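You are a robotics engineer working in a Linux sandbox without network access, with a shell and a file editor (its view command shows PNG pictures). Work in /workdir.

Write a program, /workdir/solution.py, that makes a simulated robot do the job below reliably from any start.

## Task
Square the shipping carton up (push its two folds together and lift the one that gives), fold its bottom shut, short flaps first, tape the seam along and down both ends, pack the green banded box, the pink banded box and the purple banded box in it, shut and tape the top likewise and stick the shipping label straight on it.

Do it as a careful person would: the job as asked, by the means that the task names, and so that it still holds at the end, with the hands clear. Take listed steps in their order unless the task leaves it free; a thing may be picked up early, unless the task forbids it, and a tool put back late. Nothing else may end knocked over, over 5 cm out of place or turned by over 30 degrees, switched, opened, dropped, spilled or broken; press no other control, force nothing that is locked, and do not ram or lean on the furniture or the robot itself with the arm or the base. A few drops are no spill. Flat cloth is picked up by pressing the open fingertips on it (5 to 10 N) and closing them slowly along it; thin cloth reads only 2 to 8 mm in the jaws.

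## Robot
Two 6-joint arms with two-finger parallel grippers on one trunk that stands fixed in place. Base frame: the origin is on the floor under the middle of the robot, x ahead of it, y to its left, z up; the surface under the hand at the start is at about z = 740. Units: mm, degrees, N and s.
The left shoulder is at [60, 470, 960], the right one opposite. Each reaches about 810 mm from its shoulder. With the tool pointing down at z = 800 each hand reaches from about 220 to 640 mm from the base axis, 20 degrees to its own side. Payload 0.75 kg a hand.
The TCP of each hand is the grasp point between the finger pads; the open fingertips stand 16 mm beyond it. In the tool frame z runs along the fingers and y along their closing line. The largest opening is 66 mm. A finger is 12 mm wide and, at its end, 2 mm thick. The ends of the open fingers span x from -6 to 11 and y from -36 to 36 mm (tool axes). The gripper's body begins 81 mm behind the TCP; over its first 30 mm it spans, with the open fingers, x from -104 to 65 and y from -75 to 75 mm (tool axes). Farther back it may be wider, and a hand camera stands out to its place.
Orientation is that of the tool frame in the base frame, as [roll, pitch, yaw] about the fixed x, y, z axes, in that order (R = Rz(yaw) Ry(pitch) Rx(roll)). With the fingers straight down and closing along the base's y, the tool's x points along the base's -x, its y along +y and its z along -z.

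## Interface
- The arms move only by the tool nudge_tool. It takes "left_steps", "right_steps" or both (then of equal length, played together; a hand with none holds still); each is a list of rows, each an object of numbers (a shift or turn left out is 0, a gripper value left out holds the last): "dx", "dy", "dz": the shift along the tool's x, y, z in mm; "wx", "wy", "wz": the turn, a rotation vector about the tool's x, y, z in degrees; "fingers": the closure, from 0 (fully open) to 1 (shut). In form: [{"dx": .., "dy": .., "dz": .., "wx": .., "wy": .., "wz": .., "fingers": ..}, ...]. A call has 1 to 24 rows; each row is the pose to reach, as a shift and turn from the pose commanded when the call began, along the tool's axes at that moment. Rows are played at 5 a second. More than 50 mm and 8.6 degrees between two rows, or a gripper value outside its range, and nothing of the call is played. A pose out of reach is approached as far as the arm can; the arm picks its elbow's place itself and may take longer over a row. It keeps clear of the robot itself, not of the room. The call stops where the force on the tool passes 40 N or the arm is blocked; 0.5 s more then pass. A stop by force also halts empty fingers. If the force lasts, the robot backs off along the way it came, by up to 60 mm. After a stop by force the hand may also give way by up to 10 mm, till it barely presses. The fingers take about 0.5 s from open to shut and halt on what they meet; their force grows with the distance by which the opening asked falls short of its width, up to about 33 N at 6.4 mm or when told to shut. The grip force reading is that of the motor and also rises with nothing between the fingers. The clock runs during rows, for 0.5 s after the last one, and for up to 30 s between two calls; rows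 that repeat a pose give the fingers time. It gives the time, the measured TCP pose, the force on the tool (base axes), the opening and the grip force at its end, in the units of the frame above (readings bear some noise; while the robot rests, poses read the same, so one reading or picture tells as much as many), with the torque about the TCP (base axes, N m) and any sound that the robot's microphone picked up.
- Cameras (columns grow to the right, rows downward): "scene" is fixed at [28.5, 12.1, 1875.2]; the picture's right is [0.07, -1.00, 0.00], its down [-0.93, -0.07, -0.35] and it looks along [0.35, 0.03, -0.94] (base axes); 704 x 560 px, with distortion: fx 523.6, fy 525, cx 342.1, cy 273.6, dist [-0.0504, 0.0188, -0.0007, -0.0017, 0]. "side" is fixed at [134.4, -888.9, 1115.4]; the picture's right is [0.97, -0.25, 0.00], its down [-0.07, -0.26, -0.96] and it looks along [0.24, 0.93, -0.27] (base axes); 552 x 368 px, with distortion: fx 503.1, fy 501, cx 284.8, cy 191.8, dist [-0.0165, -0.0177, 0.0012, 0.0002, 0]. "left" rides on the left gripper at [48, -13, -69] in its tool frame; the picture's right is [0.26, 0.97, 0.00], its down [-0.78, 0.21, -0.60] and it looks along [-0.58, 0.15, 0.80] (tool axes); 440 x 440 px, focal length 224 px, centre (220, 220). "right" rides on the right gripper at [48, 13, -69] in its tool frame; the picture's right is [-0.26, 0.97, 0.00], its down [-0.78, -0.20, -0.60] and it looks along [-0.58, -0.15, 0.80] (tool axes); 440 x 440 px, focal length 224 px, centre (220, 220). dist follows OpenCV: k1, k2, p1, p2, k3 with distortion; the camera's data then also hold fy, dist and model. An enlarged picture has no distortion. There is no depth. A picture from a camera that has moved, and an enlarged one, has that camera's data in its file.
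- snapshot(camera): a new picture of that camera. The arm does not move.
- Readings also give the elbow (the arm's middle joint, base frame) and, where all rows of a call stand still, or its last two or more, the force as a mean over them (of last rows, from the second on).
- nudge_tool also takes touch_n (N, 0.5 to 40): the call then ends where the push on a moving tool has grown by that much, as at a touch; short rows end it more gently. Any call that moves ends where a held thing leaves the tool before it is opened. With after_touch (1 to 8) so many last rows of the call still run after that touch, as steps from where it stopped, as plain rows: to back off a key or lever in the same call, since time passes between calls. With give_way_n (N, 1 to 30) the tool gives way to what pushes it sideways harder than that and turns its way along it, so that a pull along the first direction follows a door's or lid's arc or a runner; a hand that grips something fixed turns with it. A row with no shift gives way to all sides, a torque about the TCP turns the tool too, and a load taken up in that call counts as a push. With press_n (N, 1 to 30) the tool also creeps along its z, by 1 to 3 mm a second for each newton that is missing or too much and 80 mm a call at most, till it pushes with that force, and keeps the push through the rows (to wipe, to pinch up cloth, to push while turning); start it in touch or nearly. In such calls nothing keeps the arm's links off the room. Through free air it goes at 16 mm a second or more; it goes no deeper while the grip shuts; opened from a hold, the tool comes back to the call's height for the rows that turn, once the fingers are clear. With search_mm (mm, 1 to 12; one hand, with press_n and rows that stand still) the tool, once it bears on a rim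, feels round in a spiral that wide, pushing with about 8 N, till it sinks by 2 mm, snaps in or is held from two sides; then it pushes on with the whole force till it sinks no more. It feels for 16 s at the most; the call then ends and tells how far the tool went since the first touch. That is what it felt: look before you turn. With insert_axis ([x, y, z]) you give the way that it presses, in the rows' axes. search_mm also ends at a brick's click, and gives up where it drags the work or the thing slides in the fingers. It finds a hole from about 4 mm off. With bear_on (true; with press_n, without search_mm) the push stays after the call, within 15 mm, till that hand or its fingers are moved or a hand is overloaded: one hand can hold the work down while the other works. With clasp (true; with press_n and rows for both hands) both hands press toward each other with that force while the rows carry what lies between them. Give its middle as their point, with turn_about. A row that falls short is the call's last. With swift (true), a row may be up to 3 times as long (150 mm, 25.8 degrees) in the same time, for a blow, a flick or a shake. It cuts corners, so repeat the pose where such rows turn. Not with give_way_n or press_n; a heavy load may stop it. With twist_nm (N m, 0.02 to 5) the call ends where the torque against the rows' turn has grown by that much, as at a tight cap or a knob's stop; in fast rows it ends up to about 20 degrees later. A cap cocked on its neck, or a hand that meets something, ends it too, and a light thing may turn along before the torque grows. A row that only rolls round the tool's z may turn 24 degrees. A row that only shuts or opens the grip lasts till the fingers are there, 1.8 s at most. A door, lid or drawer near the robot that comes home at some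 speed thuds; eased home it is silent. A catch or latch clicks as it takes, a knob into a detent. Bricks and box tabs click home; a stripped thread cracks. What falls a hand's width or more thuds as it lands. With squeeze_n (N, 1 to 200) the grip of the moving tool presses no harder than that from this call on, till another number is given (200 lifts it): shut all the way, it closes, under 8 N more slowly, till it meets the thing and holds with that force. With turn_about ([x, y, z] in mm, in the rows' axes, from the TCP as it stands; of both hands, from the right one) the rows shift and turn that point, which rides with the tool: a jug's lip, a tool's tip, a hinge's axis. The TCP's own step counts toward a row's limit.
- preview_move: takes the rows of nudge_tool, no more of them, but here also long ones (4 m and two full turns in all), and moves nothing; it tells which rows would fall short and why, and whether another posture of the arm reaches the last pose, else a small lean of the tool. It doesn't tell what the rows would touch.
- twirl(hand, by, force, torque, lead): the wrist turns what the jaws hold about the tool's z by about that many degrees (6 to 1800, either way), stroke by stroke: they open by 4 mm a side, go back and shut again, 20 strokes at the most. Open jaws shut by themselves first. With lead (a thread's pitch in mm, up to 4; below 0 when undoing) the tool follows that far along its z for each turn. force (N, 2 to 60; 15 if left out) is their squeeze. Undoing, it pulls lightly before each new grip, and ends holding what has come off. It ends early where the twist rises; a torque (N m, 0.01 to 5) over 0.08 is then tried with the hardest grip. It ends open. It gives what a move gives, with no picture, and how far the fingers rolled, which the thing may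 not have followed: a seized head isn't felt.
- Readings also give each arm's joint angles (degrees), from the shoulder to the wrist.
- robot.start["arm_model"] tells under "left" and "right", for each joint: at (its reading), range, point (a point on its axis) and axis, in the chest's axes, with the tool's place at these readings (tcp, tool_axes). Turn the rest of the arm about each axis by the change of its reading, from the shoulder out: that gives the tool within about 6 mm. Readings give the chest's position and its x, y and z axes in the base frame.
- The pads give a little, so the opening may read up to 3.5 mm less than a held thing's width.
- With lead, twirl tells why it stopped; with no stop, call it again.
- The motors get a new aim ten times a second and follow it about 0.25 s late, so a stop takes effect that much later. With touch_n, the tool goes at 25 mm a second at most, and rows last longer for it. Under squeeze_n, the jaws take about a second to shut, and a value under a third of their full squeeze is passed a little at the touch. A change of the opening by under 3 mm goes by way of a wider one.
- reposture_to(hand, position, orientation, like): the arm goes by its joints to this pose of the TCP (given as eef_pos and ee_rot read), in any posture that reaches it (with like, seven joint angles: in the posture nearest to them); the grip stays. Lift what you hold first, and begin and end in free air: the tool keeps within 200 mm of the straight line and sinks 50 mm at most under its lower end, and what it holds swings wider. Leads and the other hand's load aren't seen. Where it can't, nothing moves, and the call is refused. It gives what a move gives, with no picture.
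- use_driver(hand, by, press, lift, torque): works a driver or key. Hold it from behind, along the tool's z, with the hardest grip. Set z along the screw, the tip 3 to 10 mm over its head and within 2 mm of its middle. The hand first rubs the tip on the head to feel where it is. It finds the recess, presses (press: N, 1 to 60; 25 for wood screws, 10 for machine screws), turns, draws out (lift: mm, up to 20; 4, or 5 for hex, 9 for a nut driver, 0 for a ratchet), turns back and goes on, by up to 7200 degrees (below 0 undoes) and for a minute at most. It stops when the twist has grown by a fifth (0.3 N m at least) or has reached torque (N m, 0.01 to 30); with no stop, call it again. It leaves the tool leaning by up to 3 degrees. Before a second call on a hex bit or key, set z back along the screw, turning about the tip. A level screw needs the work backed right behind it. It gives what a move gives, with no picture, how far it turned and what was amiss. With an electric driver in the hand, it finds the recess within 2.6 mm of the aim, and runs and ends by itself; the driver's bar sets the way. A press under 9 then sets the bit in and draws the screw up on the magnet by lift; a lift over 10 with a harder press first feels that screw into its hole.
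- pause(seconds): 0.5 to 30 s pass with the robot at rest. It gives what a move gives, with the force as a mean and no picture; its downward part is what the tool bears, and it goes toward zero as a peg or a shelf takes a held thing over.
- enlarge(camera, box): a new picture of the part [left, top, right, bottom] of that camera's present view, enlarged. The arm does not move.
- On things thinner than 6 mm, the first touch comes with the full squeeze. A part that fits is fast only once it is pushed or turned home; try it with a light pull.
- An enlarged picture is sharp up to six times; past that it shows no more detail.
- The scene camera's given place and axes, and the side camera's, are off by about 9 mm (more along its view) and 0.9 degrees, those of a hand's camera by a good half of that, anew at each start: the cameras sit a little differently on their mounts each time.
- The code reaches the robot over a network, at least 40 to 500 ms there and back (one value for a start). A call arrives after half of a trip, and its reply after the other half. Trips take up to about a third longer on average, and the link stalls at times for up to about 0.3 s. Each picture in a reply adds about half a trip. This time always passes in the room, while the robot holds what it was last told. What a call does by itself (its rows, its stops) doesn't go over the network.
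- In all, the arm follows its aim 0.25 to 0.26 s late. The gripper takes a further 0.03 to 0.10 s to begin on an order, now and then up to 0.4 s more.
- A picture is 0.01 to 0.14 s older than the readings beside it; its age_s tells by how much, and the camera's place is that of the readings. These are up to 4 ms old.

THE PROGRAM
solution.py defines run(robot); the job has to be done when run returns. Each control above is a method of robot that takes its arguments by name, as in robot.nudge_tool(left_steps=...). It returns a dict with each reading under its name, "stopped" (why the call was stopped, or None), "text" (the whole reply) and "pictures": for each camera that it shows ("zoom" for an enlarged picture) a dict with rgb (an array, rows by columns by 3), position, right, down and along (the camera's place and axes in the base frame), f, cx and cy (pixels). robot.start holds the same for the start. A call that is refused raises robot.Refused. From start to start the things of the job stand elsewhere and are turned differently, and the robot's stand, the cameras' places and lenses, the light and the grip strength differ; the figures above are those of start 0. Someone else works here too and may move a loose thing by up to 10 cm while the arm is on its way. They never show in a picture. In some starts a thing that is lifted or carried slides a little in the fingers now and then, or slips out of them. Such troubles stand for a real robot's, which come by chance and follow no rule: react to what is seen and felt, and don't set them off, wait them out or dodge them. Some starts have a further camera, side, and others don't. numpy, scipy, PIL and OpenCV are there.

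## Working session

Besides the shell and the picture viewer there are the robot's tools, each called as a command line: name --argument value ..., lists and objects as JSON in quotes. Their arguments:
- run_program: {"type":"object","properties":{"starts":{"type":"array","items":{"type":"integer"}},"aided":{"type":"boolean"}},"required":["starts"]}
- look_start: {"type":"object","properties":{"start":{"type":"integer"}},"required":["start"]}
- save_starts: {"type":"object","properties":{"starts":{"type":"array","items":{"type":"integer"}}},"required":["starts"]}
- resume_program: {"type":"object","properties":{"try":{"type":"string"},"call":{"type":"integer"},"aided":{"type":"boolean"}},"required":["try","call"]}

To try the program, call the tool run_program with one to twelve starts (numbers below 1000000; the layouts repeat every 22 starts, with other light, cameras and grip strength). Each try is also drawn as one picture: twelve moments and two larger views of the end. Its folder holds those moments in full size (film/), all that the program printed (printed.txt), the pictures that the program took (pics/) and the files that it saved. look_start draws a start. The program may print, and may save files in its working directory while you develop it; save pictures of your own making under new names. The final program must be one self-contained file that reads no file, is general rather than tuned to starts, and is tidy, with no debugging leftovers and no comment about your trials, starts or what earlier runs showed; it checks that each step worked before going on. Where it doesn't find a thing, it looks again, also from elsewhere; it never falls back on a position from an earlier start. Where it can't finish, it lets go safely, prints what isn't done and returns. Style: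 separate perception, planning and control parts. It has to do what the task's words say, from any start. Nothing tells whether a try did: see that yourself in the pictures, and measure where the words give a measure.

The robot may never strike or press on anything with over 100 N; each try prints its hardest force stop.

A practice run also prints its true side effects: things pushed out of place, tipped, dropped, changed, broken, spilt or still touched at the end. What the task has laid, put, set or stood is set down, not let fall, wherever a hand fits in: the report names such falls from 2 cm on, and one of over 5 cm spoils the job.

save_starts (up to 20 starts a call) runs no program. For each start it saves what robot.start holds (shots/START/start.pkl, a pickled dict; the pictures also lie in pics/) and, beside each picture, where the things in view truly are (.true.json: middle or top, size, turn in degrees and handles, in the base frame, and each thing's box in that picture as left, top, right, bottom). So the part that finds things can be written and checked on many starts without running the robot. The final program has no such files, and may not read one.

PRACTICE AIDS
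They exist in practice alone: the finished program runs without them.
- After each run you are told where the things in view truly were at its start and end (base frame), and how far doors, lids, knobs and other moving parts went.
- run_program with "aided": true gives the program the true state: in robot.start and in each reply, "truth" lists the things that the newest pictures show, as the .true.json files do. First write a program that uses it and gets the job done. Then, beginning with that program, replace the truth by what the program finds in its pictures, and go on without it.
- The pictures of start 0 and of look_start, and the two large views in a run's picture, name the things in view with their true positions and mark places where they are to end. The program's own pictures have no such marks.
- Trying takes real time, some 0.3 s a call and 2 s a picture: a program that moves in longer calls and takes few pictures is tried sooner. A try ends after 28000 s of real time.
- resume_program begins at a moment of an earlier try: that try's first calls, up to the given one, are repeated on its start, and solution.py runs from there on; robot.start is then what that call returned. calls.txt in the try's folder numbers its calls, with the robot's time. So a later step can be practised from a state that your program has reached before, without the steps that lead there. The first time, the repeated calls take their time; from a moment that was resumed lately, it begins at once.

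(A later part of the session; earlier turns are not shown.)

```bash
cd /workdir && cat src/f_job.py
```

```text
# ---------------------------------------------------------------------------
# Control: the steps of the job
# ---------------------------------------------------------------------------
def named(pair):
    return dict(zip(HANDS, pair))


def shifted(pair, left, right):
    return pair[0].shifted(left), pair[1].shifted(right)


def apart(a, b):
    """How far two places (x, y, azimuth) differ, as the shift of a point 150 mm from their middle."""
    return np.linalg.norm(a[:2] - b[:2]) + 150 * abs(np.radians(wrap(a[2] - b[2], 180)))


class Job:
    def __init__(self, robot):
        self.motion = Motion(robot)
        self.eyes = Eyes(self.motion)
        self.left, self.right = self.motion.left, self.motion.right
        self.carton, self.place = SLEEVE, None
        self.boxes, self.gun, self.label = {}, None, None
        self.gun_grip = None

    # -- Looking
    def calibrate(self):
        motion, eyes = self.motion, self.eyes
        motion.travel(0, **REST)
        scene = eyes.scene((400, 40, TABLE), 380)
        seen = locate(scene, flat_carton, (410, 40, 90), (30, 30, 5), 150, 48)
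        scene = eyes.scene((*seen.numbers[:2], TABLE), 280)
        middle, shots = vec(*seen.numbers[:2], TABLE + 30), []
        for hand in HANDS:
            for *angles, distance in CALIBRATION_VIEWS[hand]:
                pose = looking_at(middle, aim(*angles), eyes.mounts[hand], distance)
                if motion.arms[hand].margin(pose) > 5:
                    motion.travel(**{hand: pose})
                    shots.append(HandShot(hand, eyes.hand(hand), motion.arms[hand].angles, eyes.mounts[hand]))
            motion.travel(**{hand: REST[hand]})
        flat, eyes.scene_error, errors, fitting = calibrate(scene, shots, seen.numbers)
        self.place = np.r_[flat, FLAT_SHEAR]
        for hand, (base, offset, mount) in errors.items():
            motion.arms[hand].correct(base, offset)
            eyes.mounts[hand] = nudged(eyes.mounts[hand], mount)
        log('>> cal', flat, '%.2f'%fitting, *[(h[0],e[0]@SHOULDER[h]-SHOULDER[h],e[1]) for h,e in errors.items()])

    def survey(self):
        self.motion.travel(0, **TUCKED)
        view = self.eyes.scene((490, 440, 800), 300)
        for colour in BAND_TONES:
            guess, _ = spot_box(view, colour, (490, 440), 220)
            self.boxes[colour] = refine(view, box_model, guess, (10, 10, 5), ANY_COLOUR, (6, 4, 3)).numbers
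        view = self.eyes.scene((420, -320, 780), 260)
        self.gun = locate(view, gun_model, (440, -270, 8), (20, 20, 5), 140, 32).numbers
        self.label = locate(view, label_model, (440, -410, 0), (20, 20, 5), 140, 32, BLUE).numbers
        self.motion.travel(**REST)

    def find_carton(self):
        """Measure the carton's place, which should be about as it was left; gives its frame."""
        for shift, turn in ((21, 8), (126, 32)):
            view = self.eyes.scene(self.carton.pose(self.place).p, 260 + shift)
            seen = locate_carton(view, self.carton, self.place, shift, turn)
            log('>>     seen', seen.numbers, '%.2f %.2f' % (seen.in_sight, seen.fitting))
            if seen.sure(0.3):
                self.place = seen.numbers
                return self.carton.pose(self.place)
        raise Trouble("the carton is not to be seen as it should be")

    def close_on(self, approach):
        """Take both hands along approach(frame of the carton), a list of pairs; gives the frame."""
        pose = self.find_carton()
        for _ in range(3):
            before = self.place
            self.motion.travel(**named(approach(pose)[0]))
            pose = self.find_carton()
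            if apart(before, self.place) < 15:
                break
        self.motion.together(approach(pose)[1:])
        self.motion.settle(HANDS, 2)
        return pose

    def rest(self):
        self.motion.travel(**REST)

    # -- Squaring
    def lay_out(self):
        """Slide the flat carton to where both hands can get at its folds."""
        motion = self.motion
        round_it = obstacles(self.boxes.values(), self.gun, self.label)
        target, self.aside = squaring_place(round_it)
        log('>> target', target)
        for _ in range(3):
            self.find_carton()
            if apart(self.place, target) < 12:
                return
            self.close_on(lambda _: [on_flat(self.place, lift=130), on_flat(self.place, lift=12)])
            met = motion.bear(**named(on_flat(self.place, 7))).values()
            log('>> met', *met)
            motion.together([shifted(pair, *met) for pair in dragging(self.place, target, round_it, 6)], step=10, free=False)
            motion.together([shifted(on_flat(target, 6), *met), on_flat(target, lift=8)], step=4, free=False)
            motion.together([on_flat(target, lift=130)])
            self.place = np.r_[target, FLAT_SHEAR]

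    def open_sleeve(self):
        """Push the folds together and raise the right one till the walls part."""
        motion, heights, bias = self.motion, Squaring.HEIGHTS, 0.0
        for _ in range(5):
            self.close_on(lambda _: [Squaring(self.place, self.aside).at_folds({h: TABLE + z for h in HANDS}, 9) for z in (140, 25)])
            plan = Squaring(self.place, self.aside)
            met = motion.bear(**named(plan.beside_folds(8)))
            log('>> table', *met.values())
            table = {h: met[h][2] - (BOARDS - TABLE) * (met[h][2] > 2.8) for h in HANDS}
            wanted = {h: heights[h] + table[h] + bias * (h == "right") for h in HANDS}
            outcome = self.raise_fold(plan, wanted)
            if outcome == "open":
                return plan
            bias += -1.2 if outcome == "slipped" else 1.2
            motion.together([plan.at_folds(wanted, 0, 1, 12 * (outcome == "slipped"))], step=6, free=False)
            motion.together([plan.at_folds({h: TABLE + 25 for h in HANDS}, 9)], step=6, free=False)
        raise Trouble("the carton does not open")

    def raise_fold(self, plan, wanted):
        motion, heights = self.motion, dict(wanted)
        for _ in range(3):
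            motion.together([shifted(plan.at_folds(heights, 8), Z * 8, Z * 8), plan.at_folds(heights, 8),
                             plan.at_folds(heights, 0, 3)], step=4, free=False)
            errors = {h: motion.arms[h].tip[2] - wanted[h] for h in HANDS}
            log('>> height', wanted, errors)
            if abs(errors["right"]) < 0.8 and abs(errors["left"]) < 1.5:
                break
            heights = {h: heights[h] - errors[h] for h in HANDS}
        for rise, force in ((0, 7), (20, 9), (45, 11), (70, 12), (70, 15), (90, 18), (100, 20)):
            motion.together([plan.at_folds(heights, 0, force, rise)], step=6, turn=3, free=False)
            span = np.linalg.norm(self.left.tip - self.right.tip)
            log('>> rise', rise, force, 'span %.1f' % span)
            if span < 400 - rise / 3:
                return "slipped"
            if span < 405 and rise >= 45:
                return "open"
        return "stiff"

    def square(self):
        """Open the sleeve and bend it past square for as long as it takes to stay so."""
        motion, plan = self.motion, self.open_sleeve()
        motion.together([plan.opened(*step) for step in ((35, 7), (44, 6), (53, 5), (62, 4), (75, 3), (90, 3))],
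                        step=10, turn=4, free=False)
        for seconds in (22, 8, 8):
            self.place = np.r_[plan.END, 82]
            motion.together([plan.opened(angle, 3) for angle in range(90, 141, 10)], step=10, turn=4, free=False)
            motion.wait(seconds)
            motion.together([plan.opened(angle, 2) for angle in (130, 120, 110, 100)]
                            + [plan.opened(92, 0), plan.opened(92, 0, 20)], step=10, turn=4, free=False)
            self.find_carton()
            if self.place[3] > 78:
                motion.together([shifted(plan.opened(92, 0, 30), Z * 170, Z * 40)])
                return
        raise Trouble("the carton does not stay square")

    # -- Moving the carton between the hands
    def turn(self, turn, after, target, force):
        """Turn the carton between the hands into another state and set it down at an (x, y, azimuth)."""
        motion = self.motion
        pose = self.close_on(lambda pose: [turn.hands(pose, 0, out=45, lift=110), turn.hands(pose, 0, out=22)])
        if turn is TURN_OVER: self.eyes.hand("left"); self.eyes.hand("right")
        self.carton, self.place = after, np.r_[target, 180 - self.place[3]]
        end = after.pose(self.place)
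        motion.together([turn.hands(pose, 0), turn.hands(pose, 0, force)], step=5, free=False)
        motion.together(turn.path(pose, end, force), step=10, turn=5, free=False)
        motion.together([turn.hands(end, -1, force, lift=-3), turn.hands(end, -1, lift=-3)], step=4, free=False)
        motion.together([turn.hands(end, -1, out=25)], step=8, free=False)
        motion.together([turn.hands(end, -1, out=45, lift=130)])
        self.rest()

    def slide(self, target):
        """Push the empty, open carton to the left with the right hand's spread fingers."""
        motion, pose = self.motion, self.find_carton()
        motion.travel(right=pushing(pose, 45, 110))
        pose = self.find_carton()
        self.place = np.r_[target, self.place[3]]
        end = self.carton.pose(self.place)
        motion.move(right=pushing(pose, 22))
        motion.settle(["right"], 2)
        motion.move(right=[pushing(pose), pushing(end)], step=7, turn=2, free=False)
        motion.move(right=[pushing(end, 25), pushing(end, 45, 130)])
        self.rest()

    def carry(self, target, force, lift):
        """Take the standing carton between the fingertips to an (x, y, azimuth)."""
        motion = self.motion
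        pose = self.close_on(lambda pose: [carrying(pose, out=38, lift=55), carrying(pose, out=22)])
        self.place = np.r_[target, self.place[3]]
        end = self.carton.pose(self.place)
        motion.together([carrying(pose), carrying(pose, force)], step=5, free=False)
        motion.together([carrying(pose.toward(end, t), force, lift=lift) for t in np.linspace(0, 1, 5)],
                        step=10, turn=4, free=False)
        lags = np.zeros((2, 3))
        for _ in range(3):                                  # the soft arms trail where the carton rubs on the table
            errors = ([arm.error for arm in motion.arms.values()] + lags) @ np.outer(end.R[:, 1], end.R[:, 1])
            log('>> lag', errors @ end.R[:, 1])
            if np.abs(errors).max() < 4:
                break
            lags -= errors
            motion.together([shifted(carrying(end, force, lift=lift), *lags)], step=4, free=False)
        motion.together([shifted(carrying(end, force, lift=-3), *lags), carrying(end, lift=-3)], step=4, free=False)
        motion.together([carrying(end, out=25)], step=8, free=False)
        motion.together([carrying(end, out=38, lift=55)])
        self.rest()

    def bring(self, target, force=6, lift=10):
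        for _ in range(3):
            self.find_carton()
            if apart(self.place, target) < 22:
                return
            self.carry(target, force, lift)

    # -- Folding
    def fold_bottom_shorts(self):
        """Bend the short flaps of the empty carton so far in that they stay level."""
        motion = self.motion
        pose = self.close_on(lambda pose: [on_short_flaps(pose, 0, gap=gap) for gap in (75, 32)])
        motion.together([on_short_flaps(pose, angle, np.interp(angle, (0, 90), (2, 4)))
                         for angle in np.linspace(0, 151, 11)], step=8, free=False)
        motion.wait(24)
        motion.together([on_short_flaps(pose, angle, 1, reach=34) for angle in (120, 100)]
                        + [on_short_flaps(pose, 70, reach=50), on_short_flaps(pose, 25, gap=30)], step=10, free=False)
        motion.together([on_short_flaps(pose, 10, gap=75)])
        self.carton, self.place[3] = Carton(SHORTS_IN, self.carton.lower), 90
        self.rest()

    def fold_bottom_longs(self):
        def approach(pose):
            pair, along = on_long_flaps(pose, 0, gap=30), pose.R @ X
            return [shifted(pair, along * 150, along * -190), pair]
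        pose = self.close_on(approach)
        self.motion.together([on_long_flaps(pose, angle, 4.5) for angle in range(0, 91, 15)], step=8, free=False)
        self.crease_longs(pose, 18)

    def crease_longs(self, pose, seconds):
        """Keep the long flaps down so long that they stay well folded, and let go."""
        motion, along = self.motion, pose.R @ X
        motion.wait(seconds)
        clear = on_long_flaps(pose, 45, gap=30)
        motion.together([on_long_flaps(pose, 80, 1), on_long_flaps(pose, 60, 1), on_long_flaps(pose, 45), clear],
                        step=10, free=False)
        motion.together([shifted(clear, along * 150 + Z * 30, along * -170 + Z * 30)])
        self.carton = Carton(SPRUNG, self.carton.lower)
        self.rest()

    def fold_top(self):
        """Over the goods the short flaps cannot be overbent, so they are held down till a long flap lies on them."""
        motion = self.motion

        def on_shorts(pose, angle, force=0.0, gap=0.0):
            return on_left_flap(pose, angle, force, gap), on_right_flap(pose, angle, force, gap)
        pose = self.close_on(lambda pose: [shifted(on_shorts(pose, 0, gap=35), Z * 60 + pose.R @ X * 30, Z * 60),
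                                           on_shorts(pose, 0, gap=35)])
        along = pose.R @ X
        motion.together([on_shorts(pose, angle, 3) for angle in range(0, 61, 15)]
                        + [on_shorts(pose, *step) for step in ((75, 4), (96, 8), (98, 13))], step=8, free=False)
        for roll, width, side_force in ((48, 66, 0), (62, 54, 5), (68, 44, 5), (70, 34, 4)):
            motion.move(left=on_left_flap(pose, 98, 13, 0, roll, width, side_force), step=6, turn=5, free=False)
        near = on_near_flap(pose, 45, gap=25)
        motion.move(right=[on_right_flap(pose, 94, gap=3), on_right_flap(pose, 94, gap=30).shifted(along * -90),
                           pose @ tip_at((-160, 60, 140), aim(0, 62)), near.shifted(along * -70), near], step=20, free=False)
        motion.move(right=on_near_flap(pose, 58, 4), step=6, free=False)
        loose = on_left_flap(pose, 96, 0, 2, 70, 60)
        back = loose.shifted(loose.pose.R @ Z * -45)
        motion.move(left=[on_left_flap(pose, 96, 0, 0, 70, 34), Stop(on_left_flap(pose, 96, 0, 0, 70, 46).pose)], step=8, free=False)
        motion.move(left=[on_left_flap(pose, 96, 0, 0, 70, 48), loose, back, back.shifted(along * 60)], step=8, free=False)
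        motion.move(right=[on_near_flap(pose, *step) for step in ((65, 4.5), (75, 4.5), (90, 4.5), (90, 12))],
                    step=8, free=False)
        far = on_far_flap(pose, 0, gap=25)
        motion.move(left=[far.shifted(along * 150), far])
        motion.settle(["left"], 2)
        motion.move(left=[on_far_flap(pose, angle, 4.5) for angle in range(0, 91, 15)], step=8, free=False)
        self.crease_longs(pose, 10)

    # -- Taping
    def home_in(self, hand, numbers, viewpoint, find):
        """Measure a thing's place with a hand's camera, and follow it if it is not where it was seen before."""
        for _ in range(3):
            self.motion.travel(**{hand: viewpoint(numbers)})
            seen = find(self.eyes.hand(hand), numbers)
            log('>>     homed', numbers, seen.numbers, '%.2f %.2f' % (seen.in_sight, seen.fitting))
            if not seen.sure():
                break
            if apart(seen.numbers, numbers) < 20:
                return seen.numbers
            numbers = seen.numbers
        raise Trouble("a thing is not to be seen where it was")

    def take_gun(self):
        motion, arm = self.motion, self.right

        def frame(numbers):
            return level(numbers[0], numbers[1], BOARDS, numbers[2])
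        gun = self.gun
        for height in (170, 80):
            gun = self.home_in("right", gun, lambda numbers: Stop((frame(numbers) @ GUN_GRIP).shifted(Z * height), 0.3),
                               lambda view, numbers: locate(view, gun_model, numbers, (20, 20, 5), 42, 12))
        self.gun, gun = gun, frame(gun)
        motion.move(right=(gun @ GUN_GRIP).shifted(Z * 50))
        motion.settle(["right"])
        motion.move(right=gun @ GUN_GRIP, step=10)
        width = motion.grip("right", 1)
        log('>> gun width', width)
        if not 16 < width < 28:
            raise Trouble("the tape gun's handle was missed")
        self.gun_grip = Pose(gun.inverse() @ arm.pose.p * (1, 0, 1) + Y * GUN_GRIP.p[1], GUN_GRIP.R)
        gun = arm.pose @ self.gun_grip.inverse()
        gun = level(*gun.p[:2], BOARDS, heading(gun.R[:, 0]))
        log('>> grip', self.gun_grip.p)
        self.eyes.hand("right")
        pivot, air = raising_gun(gun, self.gun_grip)
        arm.load, arm.load_at = 2.0, np.zeros(3)
        motion.move(right=pivot, step=12, turn=4, free=False)
        arm.load, arm.load_at = GUN_WEIGHT, self.gun_grip.inverse() @ GUN_CENTRE
        motion.move(right=air, step=15, turn=5)
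        self.eyes.hand("right")

    def roll(self, pose, *stops, step=5):
        """Take the gun's roller along these stops of `rolling`; gives the sounds heard."""
        first = len(self.motion.sounds)
        self.motion.move(right=[rolling(pose, self.gun_grip, *stop) for stop in stops], step=step, turn=4, free=False)
        return self.motion.sounds[first:]

    def press_roller(self, pose, x, z, lean, push):
        """Press the roller on the carton; gives the (x, z) at which it meets it."""
        shift = self.motion.bear(2, right=rolling(pose, self.gun_grip, x, z, lean, push))["right"] @ pose.R
        return x + shift[0], z + shift[2]

    def tape_wall(self, pose, side, start, end, lean):
        """Roll the tape along an end wall, again and harder till it is heard to take."""
        rips = 0
        for force in WALL_FORCES:
            push, first = (-side * force, 0), len(self.motion.sounds)
            self.roll(pose, (side * (ON_END + 15), start, lean))
            self.motion.settle(["right"], 2.5, 4)
            x, _ = self.press_roller(pose, side * ON_END, start, lean, push)
            self.roll(pose, (x, start + 22 * np.sign(end - start), lean, push), step=3)
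            log('>> wall %.0f' % x, self.right.error @ pose.R, self.right.width)
            if self.right.error[2] > 20:                    # caught on the rim
                self.roll(pose, (side * (ON_END + 15), start, lean))
                start -= 10
                continue
            self.roll(pose, (x, end, lean, push), step=3)
            rips += self.motion.sounds[first:].count("rip")
            if rips >= 2:
                return self.motion.sounds[first:]
            self.roll(pose, (side * (ON_END + 15), end, lean))
        raise Trouble("the tape does not take on the carton's end")

    def tape(self):
        """Roll the tape up one end, along the seam and down the other end while the left hand holds the flaps down."""
        motion, pose = self.motion, self.find_carton()

        def hover(*stops, **options):
            motion.move(right=[rolling(pose, self.gun_grip, *stop, **options) for stop in stops], step=15, turn=5)
        hover((-195, 80, -10), y=60)
        motion.travel(left=astride_seam(pose, 95))
        motion.settle(["left"], 2)
        motion.move(left=[astride_seam(pose, 32, 3), astride_seam(pose, 3, 8)], step=8, free=False)
        top = motion.bear(left=astride_seam(pose, 0, 18))["left"][2]
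        self.carton = Carton(SHUT, self.carton.lower)
        hover((-165, 40, -30), (-155, 14, FIRST_LEAN))
        first = self.tape_wall(pose, -1, 14, 58, FIRST_LEAN)
        mark = len(motion.sounds)
        self.roll(pose, (-ON_END, 62, FIRST_LEAN, (1.2, 0)), (-134, 83, -32, (1.2, 0)), (-104, 88, -10), step=4)
        _, lid = self.press_roller(pose, -104, ON_TOP, -10, (0, -7))
        log('>> top', top, 'lid', lid)
        self.roll(pose, (-50, lid, -5, (0, -7)))
        motion.move(left=[astride_seam(pose, 0), astride_seam(pose, 40), beside_seam(pose, 31)], free=False)
        motion.bear(left=beside_seam(pose, top, 18))
        self.roll(pose, (20, lid, 16, (0, -7)))
        _, lid = self.press_roller(pose, 20, lid, 16, (0, -7))
        self.roll(pose, (112, lid, 40, (0, -6)))
        self.roll(pose, (120, lid + 1, 45, (0, -1)), (142, lid - 1, 52), (152, 62, LAST_LEAN))
        seam = motion.sounds[mark:]
        last = self.tape_wall(pose, 1, 49, 6, LAST_LEAN)
        log('>> lid', lid, 'heard', *[''.join(s[0] for s in part) + '|' for part in (first, seam, last)])
        self.roll(pose, (160, 6, 50), (170, 120, 30), step=10)
        motion.move(right=rolling(pose, self.gun_grip, -60, 120, 0))
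        motion.move(left=[beside_seam(pose, top), beside_seam(pose, 70)], free=False)
        motion.travel(left=REST["left"])
        hover((-195, 120, -10), y=40)

    def put_gun_back(self):
        motion, arm = self.motion, self.right
        pivot, air = raising_gun(level(self.gun[0], self.gun[1], BOARDS, self.gun[2]), self.gun_grip, 4)
        motion.move(right=air, step=15, turn=5)
        self.eyes.hand("right")
        motion.move(right=pivot[-1].shifted(Z * 8), step=15, turn=5)
        motion.settle(["right"], 3)
        arm.load, arm.load_at = 2.0, np.zeros(3)
        motion.move(right=pivot[::-1], step=12, turn=4, free=False)
        arm.load = 0.0
        motion.move(right=[pivot[0].shifted(Z * -2)] * 2, free=False)
        motion.grip("right", 0.2)
        back = pivot[0].shifted(pivot[0].R @ Z * -48)
        motion.move(right=back, step=12)
        motion.move(right=back.shifted(Z * 110))
        self.gun_grip = None
        self.rest()

    # -- Packing
    def pack_box(self, colour, slot):
        motion, arm, pose = self.motion, self.left, self.find_carton()

        def above(numbers, height):
            return eased("left", box_grasp(box_frame(numbers)).shifted(Z * height))
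        found = self.home_in("left", self.boxes[colour], lambda numbers: Stop(above(numbers, 70), 0),
                             lambda view, numbers: locate(view, box_model, numbers, (10, 10, 3), 21, 4, ANY_COLOUR))
        grasp, grip = box_grasp(box_frame(found)), BOX_GRIP
        motion.move(left=grasp.shifted((Z - grasp.R @ Y * grasp.R[2, 1]) * 35))
        motion.settle(["left"])
        motion.move(left=grasp, step=8)
        motion.settle(["left"], 2, 1)
        width = motion.grip("left", 1)
        log('>> box width', width)
        if not 48 < width < 60:
            raise Trouble("the %s banded box was missed" % colour)
        arm.load, arm.load_at = BOX_WEIGHT, grip.inverse() @ (Z * BOX[2] / 2)
        motion.move(left=[above(found, 20), above(found, 130)], step=20, free=False)

        def at(*where, **how):
            return in_slot(pose, grip, slot, *where, **how)
        motion.move(left=[Pose((380, 340, 1078), at(0).R), at(222, 15, 12, 0)], turn=8)
        motion.settle(["left"], 2)
        self.eyes.hand("left")
        motion.move(left=[at(190, 15, 12, 0), at(185, 15, -8, 0), at(180, 0, -8, 0)], step=8, turn=4, free=False)
        motion.move(left=[at(135, tilt=10), at(15)], step=15, free=False)
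        motion.settle(["left"], 2, 1)
        arm.load = 0.0
        motion.move(left=[at(-3)] * 2, step=5, free=False)
        motion.grip("left", 0)
        back = at(0).shifted(at(0).R @ Z * -30)
        motion.move(left=[back, back.shifted(Z * 120)], step=12)
        motion.travel(left=REST["left"])

    def pack(self):
        for colour, slot in zip(BAND_TONES, SLOTS):
            self.pack_box(colour, slot)

    # -- Labelling
    def take_label(self):
        motion = self.motion

        def frame(numbers):
            return level(numbers[0], numbers[1], FEEDER_TOP, numbers[2])
        label = frame(self.home_in("right", self.label,
                                   lambda numbers: Stop(frame(numbers) @ tip_at((-20, 0, 90), aim(0, 70, 90)), 0.45),
                                   lambda view, numbers: locate(view, label_model, numbers, (20, 20, 5), 42, 12, BLUE)))
        pinch = pinching(label, PINCH, 0, 32, 36).pose
        before = pinch.shifted(label.R @ vec(-35, 0, 8))
        motion.travel(right=before.shifted(label.R @ vec(20, 0, 70)))
        motion.move(right=before)
        motion.settle(["right"])
        motion.move(right=pinch, step=8)
        motion.settle(["right"])
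        log('>> label width', motion.grip("right", 1))
        motion.move(right=[pinch.shifted(Z * 35), pinch.shifted(vec(-20, 0, 100))], step=6, free=False)
        self.eyes.hand("right")
        motion.travel(right=tip_at((450, -380, 1010), aim(14, 65, 90)))

    def stick_label(self):
        """Lay the label's free end down first, dab it, let go and dab the rest."""
        motion, spot = self.motion, self.find_carton() @ LABEL_PLACE

        def dab(x):
            motion.move(left=dabbing(spot, x, 12), step=10, free=False)
            motion.bear(left=dabbing(spot, x, 0, 6))

        def lift(x):
            motion.move(left=[dabbing(spot, x, 0), dabbing(spot, x, 12)], step=8, free=False)
        motion.move(right=[tip_at((450, -250, 1000), aim(80, 55, 90)), pinching(spot, -22, 110, 32, 0)], turn=8)
        motion.move(right=pinching(spot, -20, 80, 32, 0))
        motion.settle(["right"])
        self.eyes.hand("right")
        motion.move(right=[pinching(spot, *stop, 0) for stop in ((-19, 58, 32), (-30, 42, 30), (-42, 22, 27), (-47, 8, 25))],
                    step=5, free=False)
        motion.travel(left=dabbing(spot, 35, 50))
        dab(35)
        lift(35)
        dab(0)
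        motion.move(right=[pinching(spot, -47, 12, 25, 8), pinching(spot, -47, 16, 25, 16)], step=3, free=False)
        motion.move(right=pinching(spot, -100, 16, 25, 16), step=4, free=False)
        motion.move(right=pinching(spot, -100, 30, 35, 16).shifted(vec(0, -90, 70)))
        lift(0)
        for x in (-25, -48):
            dab(x)
            lift(x)
        motion.move(left=dabbing(spot, -48, 70))
        self.rest()

    def stand(self): self.turn(STAND_UP, Carton(OPEN, OPEN), FOLDING_PLACE, 7)
    def over(self): self.bring(TAPING_PLACE, *((9, 4) if self.carton.lower == SHUT else (6, 10)))
    def back(self): self.carry(TURNING_PLACE, 6, 10)
    def flip(self): self.turn(TURN_OVER, Carton(OPEN, SHUT), TURNED_PLACE, 8); self.slide(PACKING_PLACE)
    def last(self):
        pose = self.find_carton(); self.eyes.scene(pose.p, 170)
        self.motion.travel(left=pose @ tip_at((160, 20, 70), aim(190, 60))); self.eyes.hand("left"); self.rest()
        self.motion.travel(right=pose @ tip_at((-170, 30, 90), aim(-40, 70))); self.eyes.hand("right"); self.rest()
```

```bash
cd /workdir && cat src/d_planning.py
```

```text
# ---------------------------------------------------------------------------
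# Planning: where the hands go
# ---------------------------------------------------------------------------
class Stop:
    """A waypoint: a pose, a finger closure, and a push (N) that the point `at` (tool frame) is to exert there."""

    def __init__(self, pose, fingers=None, push=(0, 0, 0), at=(0, 0, TIP)):
        self.pose, self.fingers, self.push, self.at = pose, fingers, np.array(push, float), np.array(at, float)

    def toward(self, other, t):
        return Stop(self.pose.toward(other.pose, t), other.fingers, self.push + (other.push - self.push) * t, other.at)

    def shifted(self, d):
        return Stop(self.pose.shifted(d), self.fingers, self.push, self.at)


SIDE = {"left": 1.0, "right": -1.0}
REST = {h: tip_at((320, s * 320, 1080), aim(-s * 50, 70)) for h, s in SIDE.items()}       # beside the carton
TUCKED = {h: tip_at((150, s * 190, 1010), aim(-s * 72, 85)) for h, s in SIDE.items()}     # out of the scene camera's way
# The tool's azimuth, pitch and roll, and the camera's distance, for the views that calibrate each arm
CALIBRATION_VIEWS = {
    "left": ((-100, 30, -150, 340), (-80, 30, 180, 340), (-160, 105, -150, 270), (0, 60, -60, 340),
             (20, 30, 180, 340), (-20, 30, 180, 340), (100, 105, -90, 270), (-120, 75, -30, 270)),
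    "right": ((120, 60, 60, 340), (80, 60, -90, 340), (0, 45, 150, 270), (20, 30, 180, 340),
              (0, 30, 180, 340), (-160, 105, 180, 270), (100, 45, 180, 270), (80, 30, 180, 340))}


def looking_at(point, R, mount, distance):
    """The TCP pose with these axes whose camera has the point a little above its picture's middle."""
    return Pose(point - R @ (mount @ (unit((0, -0.25, 1)) * distance)), R)


def closure(width):
    return 1 - width / 66.0


def touch(frame, point, normal, R, force=0.0, width=0.0):
    """The shut fingertips, or one of the open ones, pressing on a point of a face (all given in a frame)."""
    contact = vec(4.5, width / 2 + 1 if width else 0, TIP)
    clear = np.abs(R.T @ normal) @ vec(6.5, 1 if width else 2, 0)
    return Stop(frame @ Pose(point + normal * clear - R @ contact, R), closure(width), -frame.R @ normal * force, contact)


def flap_spot(out, angle, reach, side, gap=0.0):
    """A point of an upper flap's outer face and its normal; `out` points from the carton's middle to the flap's wall."""
    half, hinge = (HALF_LENGTH, SHORT_HINGE) if out[0] else (HALF_WIDTH, LONG_HINGE)
    normal = out * cos(angle) + Z * sin(angle)
    along = Z * cos(angle) - out * sin(angle)
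    return out * (half + CARD / 2) + Z * hinge + along * reach + normal * (CARD / 2 + gap) + np.cross(Z, out) * side, normal


# -- Squaring
FLAT_HEIGHTS = {"left": 10.0, "right": 12.5}            # of the flat carton's upper face, above the table
TABLE_FRICTION = 0.4


def on_flat(place, force=0.0, lift=0.0):
    """Both fingertips on the flat carton at an (x, y, azimuth)."""
    frame = level(place[0], place[1], TABLE, place[2])
    return tuple(touch(frame, vec(s * 125, 0, FLAT_HEIGHTS[h] + lift), Z, rot_z(-place[2]) @ aim(-s * 90, 75), force)
                 for h, s in SIDE.items())


FLAT_RIM = np.vstack([block(np.linspace(-204, 204, 25), (-149, 149), (TABLE,)),
                      block((-204, 204), np.linspace(-149, 149, 19), (TABLE,))])


def flat_room(places, round_it):
    """How far the flat carton stays from the things round it, at each of these (x, y, azimuth)."""
    rims = np.array([level(x, y, 0, azimuth) @ FLAT_RIM for x, y, azimuth in places])
    return np.min([thing.distance(rims) for thing in round_it], axis=0)


def dragging(start, end, round_it, force):
    """Pairs of waypoints that slide the flat carton past the things round it, against the table's friction."""
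    def route(via):
        return np.vstack([np.linspace(start[:3], via, 5), np.linspace(via, end, 5)[1:]])

    def merit(places):
        length = np.linalg.norm(np.diff(places, axis=0) * (1, 1, 2.5), axis=1).sum()
        return np.minimum(flat_room(places, round_it), 8).sum() - 0.05 * length
    vias = (start[:3] + end) / 2 + block(range(-40, 41, 20), range(-40, 41, 20), (-12, -6, 0, 6, 12))
    pairs = [on_flat(place, force) for place in max(map(route, vias), key=merit)]
    for before, after in zip(pairs, pairs[1:]):
        for a, b in zip(before, after):
            way = b.pose.p - a.pose.p
            b.push += TABLE_FRICTION * force * way / (np.linalg.norm(way) + 1)
    return pairs[1:]


class Squaring:
    """The fingertips at the two folds of a flat carton, `aside` toward the robot from their middles.

    Lengths run from the middle of the wall that stays down.
    """

    LEFT_FOLD, RIGHT_FOLD = 126.0, -287.0
    END = vec(378, -10, 90)             # where the carton is slid to while it opens
    HEIGHTS = {"left": TABLE + 3.5, "right": TABLE + 8.3}

    def __init__(self, place, aside):
        self.frame, self.aside = level(place[0], place[1], 0, place[2]) @ Pose((HALF_WIDTH, 0, 0)), aside

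    def finger(self, hand, along, height, pitch, push=(0, 0), slid=0.0):
        frame = self.frame.toward(level(*self.END[:2], 0, self.END[2]), slid)
        pose = frame @ tip_at((along, self.aside, height), aim(90 + 90 * SIDE[hand], pitch))
        return Stop(pose, 1, frame.R @ vec(push[0], 0, push[1]))

    def at_folds(self, heights, out=0.0, force=0.0, rise=0.0):
        """Pushing the folds together, the right one raised by `rise`."""
        span = np.sqrt((self.LEFT_FOLD - self.RIGHT_FOLD) ** 2 - (rise + 7 * (rise > 0)) ** 2)
        pitch = np.interp(rise, (0, 20, 45, 70), (75, 72, 66, 64))
        return (self.finger("left", self.LEFT_FOLD + out, heights["left"], 90, (-force, 0)),
                self.finger("right", self.LEFT_FOLD - span - out, heights["right"] + rise, pitch, (force, 0)))

    def beside_folds(self, force):
        """Pressing on the table just outside the folds."""
        return (self.finger("left", self.LEFT_FOLD + 8, TABLE + 1.2, 90, (0, -force)),
                self.finger("right", self.RIGHT_FOLD - 8, TABLE + 3.3, 75, (0, -force)))

    def opened(self, angle, force, out=0.0):
        """The walls at this angle to each other; past square the carton rolls over its right lower edge."""
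        slid = np.interp(angle, (35, 62), (0, 1))
        reach = np.interp(angle, (60, 85), (165, 153))
        left_pitch, right_pitch = np.interp(angle, (40, 75), (88, 46)), np.interp(angle, (30, 88), (64, 60))
        roll = max(0, angle - 92)
        wall = angle - roll
        edge = vec(-HALF_LENGTH, TABLE + 4)
        left = edge + 2 * HALF_LENGTH * vec(cos(roll), sin(roll)) + (4 + out, 11 * cos(left_pitch) - 2.5 + out)
        off = 4 * vec(sin(wall), cos(wall)) if reach < 160 else vec(3, 0)
        right = edge + reach * vec(-cos(wall), sin(wall)) - off - (out, 0)
        push = unit(right - left) * force
        return self.finger("left", *left, left_pitch, push, slid), self.finger("right", *right, right_pitch, -push, slid)


def skin(solids):
    """Corners of the solids and points between them."""
    return np.vstack([(solid[:, None] + solid[None]).reshape(-1, 3) / 2 for solid in solids])


def squaring_place(round_it):
    """The flat carton's place and the hands' `aside` that leave most room, near the middle between the arms."""
    hand = np.unique(skin(hand_solids(0)).round(), axis=0)
    tall = [thing for thing in round_it if thing.high[2] > BOARDS]
    places = block(range(358, 419, 10), range(0, 71, 5), range(78, 103, 3))
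    frames = [level(x, y, 0, azimuth) for x, y, azimuth in places]
    offside = 0.03 * np.hypot(places[:, 0] - 378, places[:, 1] - 30) + 0.1 * abs(places[:, 2] - 90)
    levers = np.array([max((frame.inverse() @ shoulder)[1] for shoulder in SHOULDER.values()) for frame in frames])
    beside_carton = flat_room(places, round_it) + 2

    def room(points, things):
        points = np.array([frame @ points for frame in frames])
        return np.min([thing.distance(points) for thing in things], axis=0)

    def merit(aside):
        plan = Squaring((0, 0, 0), aside)
        left, right = (stop.pose @ hand for stop in plan.at_folds(plan.HEIGHTS, out=9))
        fingertip = right[right[:, 2] < BOARDS + 6] - Z * 50
        tightest = np.min([room(left, tall) + 6, room(right, tall) + 4, room(fingertip, round_it) + 8, beside_carton], axis=0)
        # The waists are the softest joints, so the line of the push has to pass near both shoulders
        return np.minimum(tightest, 16) - offside - 0.2 * np.maximum(levers - aside - 345, 0) - 0.02 * abs(aside - 20)
    asides = (0, 20, 40)
    merits = np.array([merit(aside) for aside in asides])
    which, where = np.unravel_index(merits.argmax(), merits.shape)
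    return places[where], asides[which]


# -- Moving the carton between the hands
FOLDING_PLACE, PACKING_PLACE, TAPING_PLACE = vec(368, 20, 90), vec(360, 95, 90), vec(355, -25, 148)
TURNING_PLACE, TURNED_PLACE = vec(375, 25, 90), vec(365, 10, 90)
END_WALL = HALF_LENGTH + CARD + 1


def carrying(pose, force=0.0, out=0.0, lift=0.0):
    """The shut fingertips on the two short walls of the standing carton, above its centre of gravity."""
    turn = (heading(pose.R[:, 0]), (90, 148))
    axes = {"left": aim(np.interp(*turn, (-90, -52)), 61), "right": aim(np.interp(*turn, (90, 113)), 53)}
    return tuple(Stop(tip_at(pose @ vec(s * (END_WALL + out), 0, 32 + lift), axes[h]), 1, -s * force * pose.R[:, 0])
                 for h, s in SIDE.items())


def pushing(pose, out=0.0, lift=0.0):
    """The open right hand on the short wall, flat enough for its body to stay off the flap."""
    return Stop(pose @ tip_at((-END_WALL - out, 0, 12 + lift), aim(0, 43)), 0)


class Turn:
    """A way to turn the carton about its length, with spread fingers on a spot of each short wall.

    The stages tell the angle turned, the height of the carton's middle and the hands' pitch about their fingertips.
    """

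    def __init__(self, roll, spot, fingers, stages):
        self.roll, self.spot, self.fingers, self.stages = roll, spot, fingers, stages

    def hands(self, pose, stage, force=0.0, out=0.0, lift=0.0):
        """`pose` is the level frame at the carton's middle."""
        angle, _, pitch = self.stages[stage]
        frame = pose.shifted(Z * lift) @ Pose(R=rot_x(angle))
        return tuple(Stop(frame @ tip_at((s * (END_WALL + out), *self.spot), rot_x(self.roll) @ aim(90 + 90 * s, pitch)),
                          self.fingers, -s * force * pose.R[:, 0]) for s in SIDE.values())

    def path(self, start, end, force):
        poses = [start.toward(end, (angle / self.stages[-1][0]) ** 2) for angle, _, _ in self.stages]
        return [self.hands(pose, k, force, lift=self.stages[k][1] - pose.p[2]) for k, pose in enumerate(poses)]


# The open sleeve shears at a touch, so the fingers that stand it up are spread across it as well as along it
STAND_UP = Turn(45, (20, 25), 0.1, ((0, 840, 45), (15, 876, 40), (30, 904, 25), (60, 928, -8), (90, 903, -30)))
TURN_OVER = Turn(180, (0, -12), 0.45, ((0, 914, -43), (-10, 935, -40), (-45, 935, -25), (-90, 935, 0), (-135, 935, 25),
                                       (-150, 935, 31), (-170, 870, 38), (-180, 826, 43)))


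# -- Folding
def on_short_flaps(pose, angle, force=0.0, gap=0.0, reach=None):
    """Both hands from the robot's side on the short flaps; they follow them well into the empty carton."""
    reach = reach or np.interp(angle, (30, 60, 135), (60, 50, 32))
    R, spread = aim(-90, np.interp(angle, (30, 100), (65, 80))), np.interp(angle, (95, 135), (8, 0))
    return tuple(touch(pose, *flap_spot(s * X, angle, reach, -s * 8, gap), rot_y(s * spread) @ R, force)
                 for s in SIDE.values())


def on_far_flap(pose, angle, force=0.0, gap=0.0):
    return touch(pose, *flap_spot(-Y, angle, 64, 42, gap), aim(165, 35), force)


def on_near_flap(pose, angle, force=0.0, gap=0.0):
    """On the empty carton it is right opposite the other hand, as the carton would spin between them otherwise."""
    side, R = (35, aim(-50, 62)) if pose.p[2] < TABLE + FLAP else (-42, aim(-35, 45))
    return touch(pose, *flap_spot(Y, angle, 64, side, gap), R, force)


def on_long_flaps(pose, angle, force=0.0, gap=0.0):
    return on_far_flap(pose, angle, force, gap), on_near_flap(pose, angle, force, gap)


def on_left_flap(pose, angle, force=0.0, gap=0.0, roll=0.0, width=66.0, side_force=0.0):
    """One finger of the open left hand on the short flap; rolled, the other finger draws the near long flap in."""
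    reach = np.interp(angle, (30, 90), (46, 36))
    stop = touch(pose, *flap_spot(X, angle, reach, 42, gap), aim(180, 30, -roll), force, width)
    return Stop(stop.pose, stop.fingers, stop.push - pose.R @ Y * side_force, stop.at)


def on_right_flap(pose, angle, force=0.0, gap=0.0):
    return touch(pose, *flap_spot(-X, angle, 46, 25, gap), aim(0, 30), force)


# -- Taping
GUN_GRIP = Pose((-51, -20.5, 25), aim(0, 58, 180))      # the TCP in the gun's frame
GUN_WEIGHT, GUN_CENTRE = 2.6, vec(20, -12, 29)
WALL_FORCES = (5.2, 6.0, 6.8)           # the tape takes from about 4 N on; much more pries the fingers open
FIRST_LEAN, LAST_LEAN = -45.0, 56.0     # on the end walls, as square to them as the arm reaches
ON_END, ON_TOP = HALF_LENGTH + CARD + ROLLER_RADIUS, LID + ROLLER_RADIUS     # where the roller's axle runs


def raising_gun(gun, grip, clear=0.0):
    """TCP poses that stand the lying gun up on its nose, and one in the air from which it reaches the carton."""
    gun = gun.turned(rot_z(min(0, 10 - heading(gun.R[:, 0]))), gun.p)       # keeps the wrist from going straight
    nose, azimuth = gun @ NOSE, heading(gun.R[:, 0])

    def held(pitch, yaw, at):
        R = rot_z(yaw) @ rot_y(pitch)
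        return Pose(at - R @ NOSE, R) @ grip
    pivot = [held(60 * t, azimuth - (azimuth + 15) * t * t, nose + X * (470 - nose[0]) * t + Z * clear * min(1, 3 * t))
             for t in np.linspace(0, 1, 7)]
    return pivot, held(70, -60, vec(460, nose[1] + 10, BOARDS + 64))


def rolling(pose, grip, x, z, lean, push=(0, 0), y=0.0):
    """The gun over the carton's seam with its roller at (x, z), the handle leaning back by `lean`."""
    forward_axis = -(sin(lean) * X + cos(lean) * Z)
    R = np.c_[forward_axis, np.cross(Y, forward_axis), Y]
    gun = pose @ Pose(vec(x, y, z) - R @ ROLLER, R)
    return Stop(gun @ grip, None, pose.R @ vec(push[0], 0, push[1]), grip.inverse() @ ROLLER)


def astride_seam(pose, height, force=0.0):
    """The open left hand with one finger on each long flap."""
    return Stop(pose @ tip_at((25, 0, LID + 2 + height), aim(180, 55)), 0, -Z * force)


def beside_seam(pose, height, force=0.0):
    return Stop(pose @ tip_at((30, -58, LID + 3 + height), aim(115, 40)), 1, -Z * force)


# -- Packing
BOX_WEIGHT = 2.0
BOX_GRIP = Pose((14, 0, 102), aim(0, 74))       # the TCP in a box's frame
SLOTS = (-1, 1, 0)              # along the carton: the two outer boxes go in first


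def box_frame(place):
    """A box's frame, with x the way along it that points away from the left shoulder."""
    outward = heading(place[:2] - SHOULDER["left"][:2])
    return level(place[0], place[1], BOARDS, outward + wrap(place[2] - outward, 180))


def box_grasp(box):
    """The TCP on a standing box; the hand leans a little where the arm would be stretched or near the wall."""
    def strain(pose):
        reach = np.linalg.norm(pose @ (Z * -WRIST) - SHOULDER["left"])
        return max(reach - 585, 0) + max((pose @ np.vstack(hand_solids(66)))[:, 1].max() - 618, 0)
    poses = [box @ Pose(BOX_GRIP.p, rot_x(lean) @ BOX_GRIP.R) for lean in sorted(range(-8, 9), key=abs)]
    return min(poses, key=strain)


def eased(hand, pose):
    """A pose, leant toward the shoulder about the TCP as far as it takes to leave the elbow bent."""
    axis = unit(np.cross(pose.p - SHOULDER[hand], Z))
    for lean in range(0, 40, 2):
        leant = pose.turned(from_rotvec(axis * lean), pose.p)
        if np.linalg.norm(leant @ (Z * -WRIST) - SHOULDER[hand]) < 580:
            break
    return leant


def in_slot(pose, grip, slot, height, dip=0.0, back=0.0, tilt=15.0):
    """A box above its slot. It dips its far corner to pass the flaps, and tilts its foot toward the carton's end."""
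    box = Pose((back, 0, height)).turned(rot_y(-dip), vec(back - BOX[0] / 2, 0, height))
    box = box.turned(rot_x(slot * tilt), vec(0, -BOX[1] / 2 * slot, height))
    return pose @ level((84 if tilt else 70) * slot, 0, 2 * CARD - LID, -90) @ box @ grip


# -- Labelling
LABEL_PLACE = Pose((0, 42, LID))                # on the near long flap, its long side along the seam
PINCH = 20 - LABEL[0] / 2                       # how far from the label's middle the fingertips reach


def pinching(frame, x, z, pitch, width):
    """The fingers, one above the other, at a point over a label's middle line; askew, to spare the wrist's range."""
    R = aim(0, pitch, 90) @ rot_y(-20)
    return Stop(frame @ Pose(vec(x, 0, z) - R @ vec(4.5, 0, TIP), R), closure(width))


def dabbing(frame, x, height, force=0.0):
    """The half-open left hand on the label."""
    return Stop(touch(frame, vec(x, 0, height), Z, aim(165, 60)).pose, 0.45, -Z * force)
```

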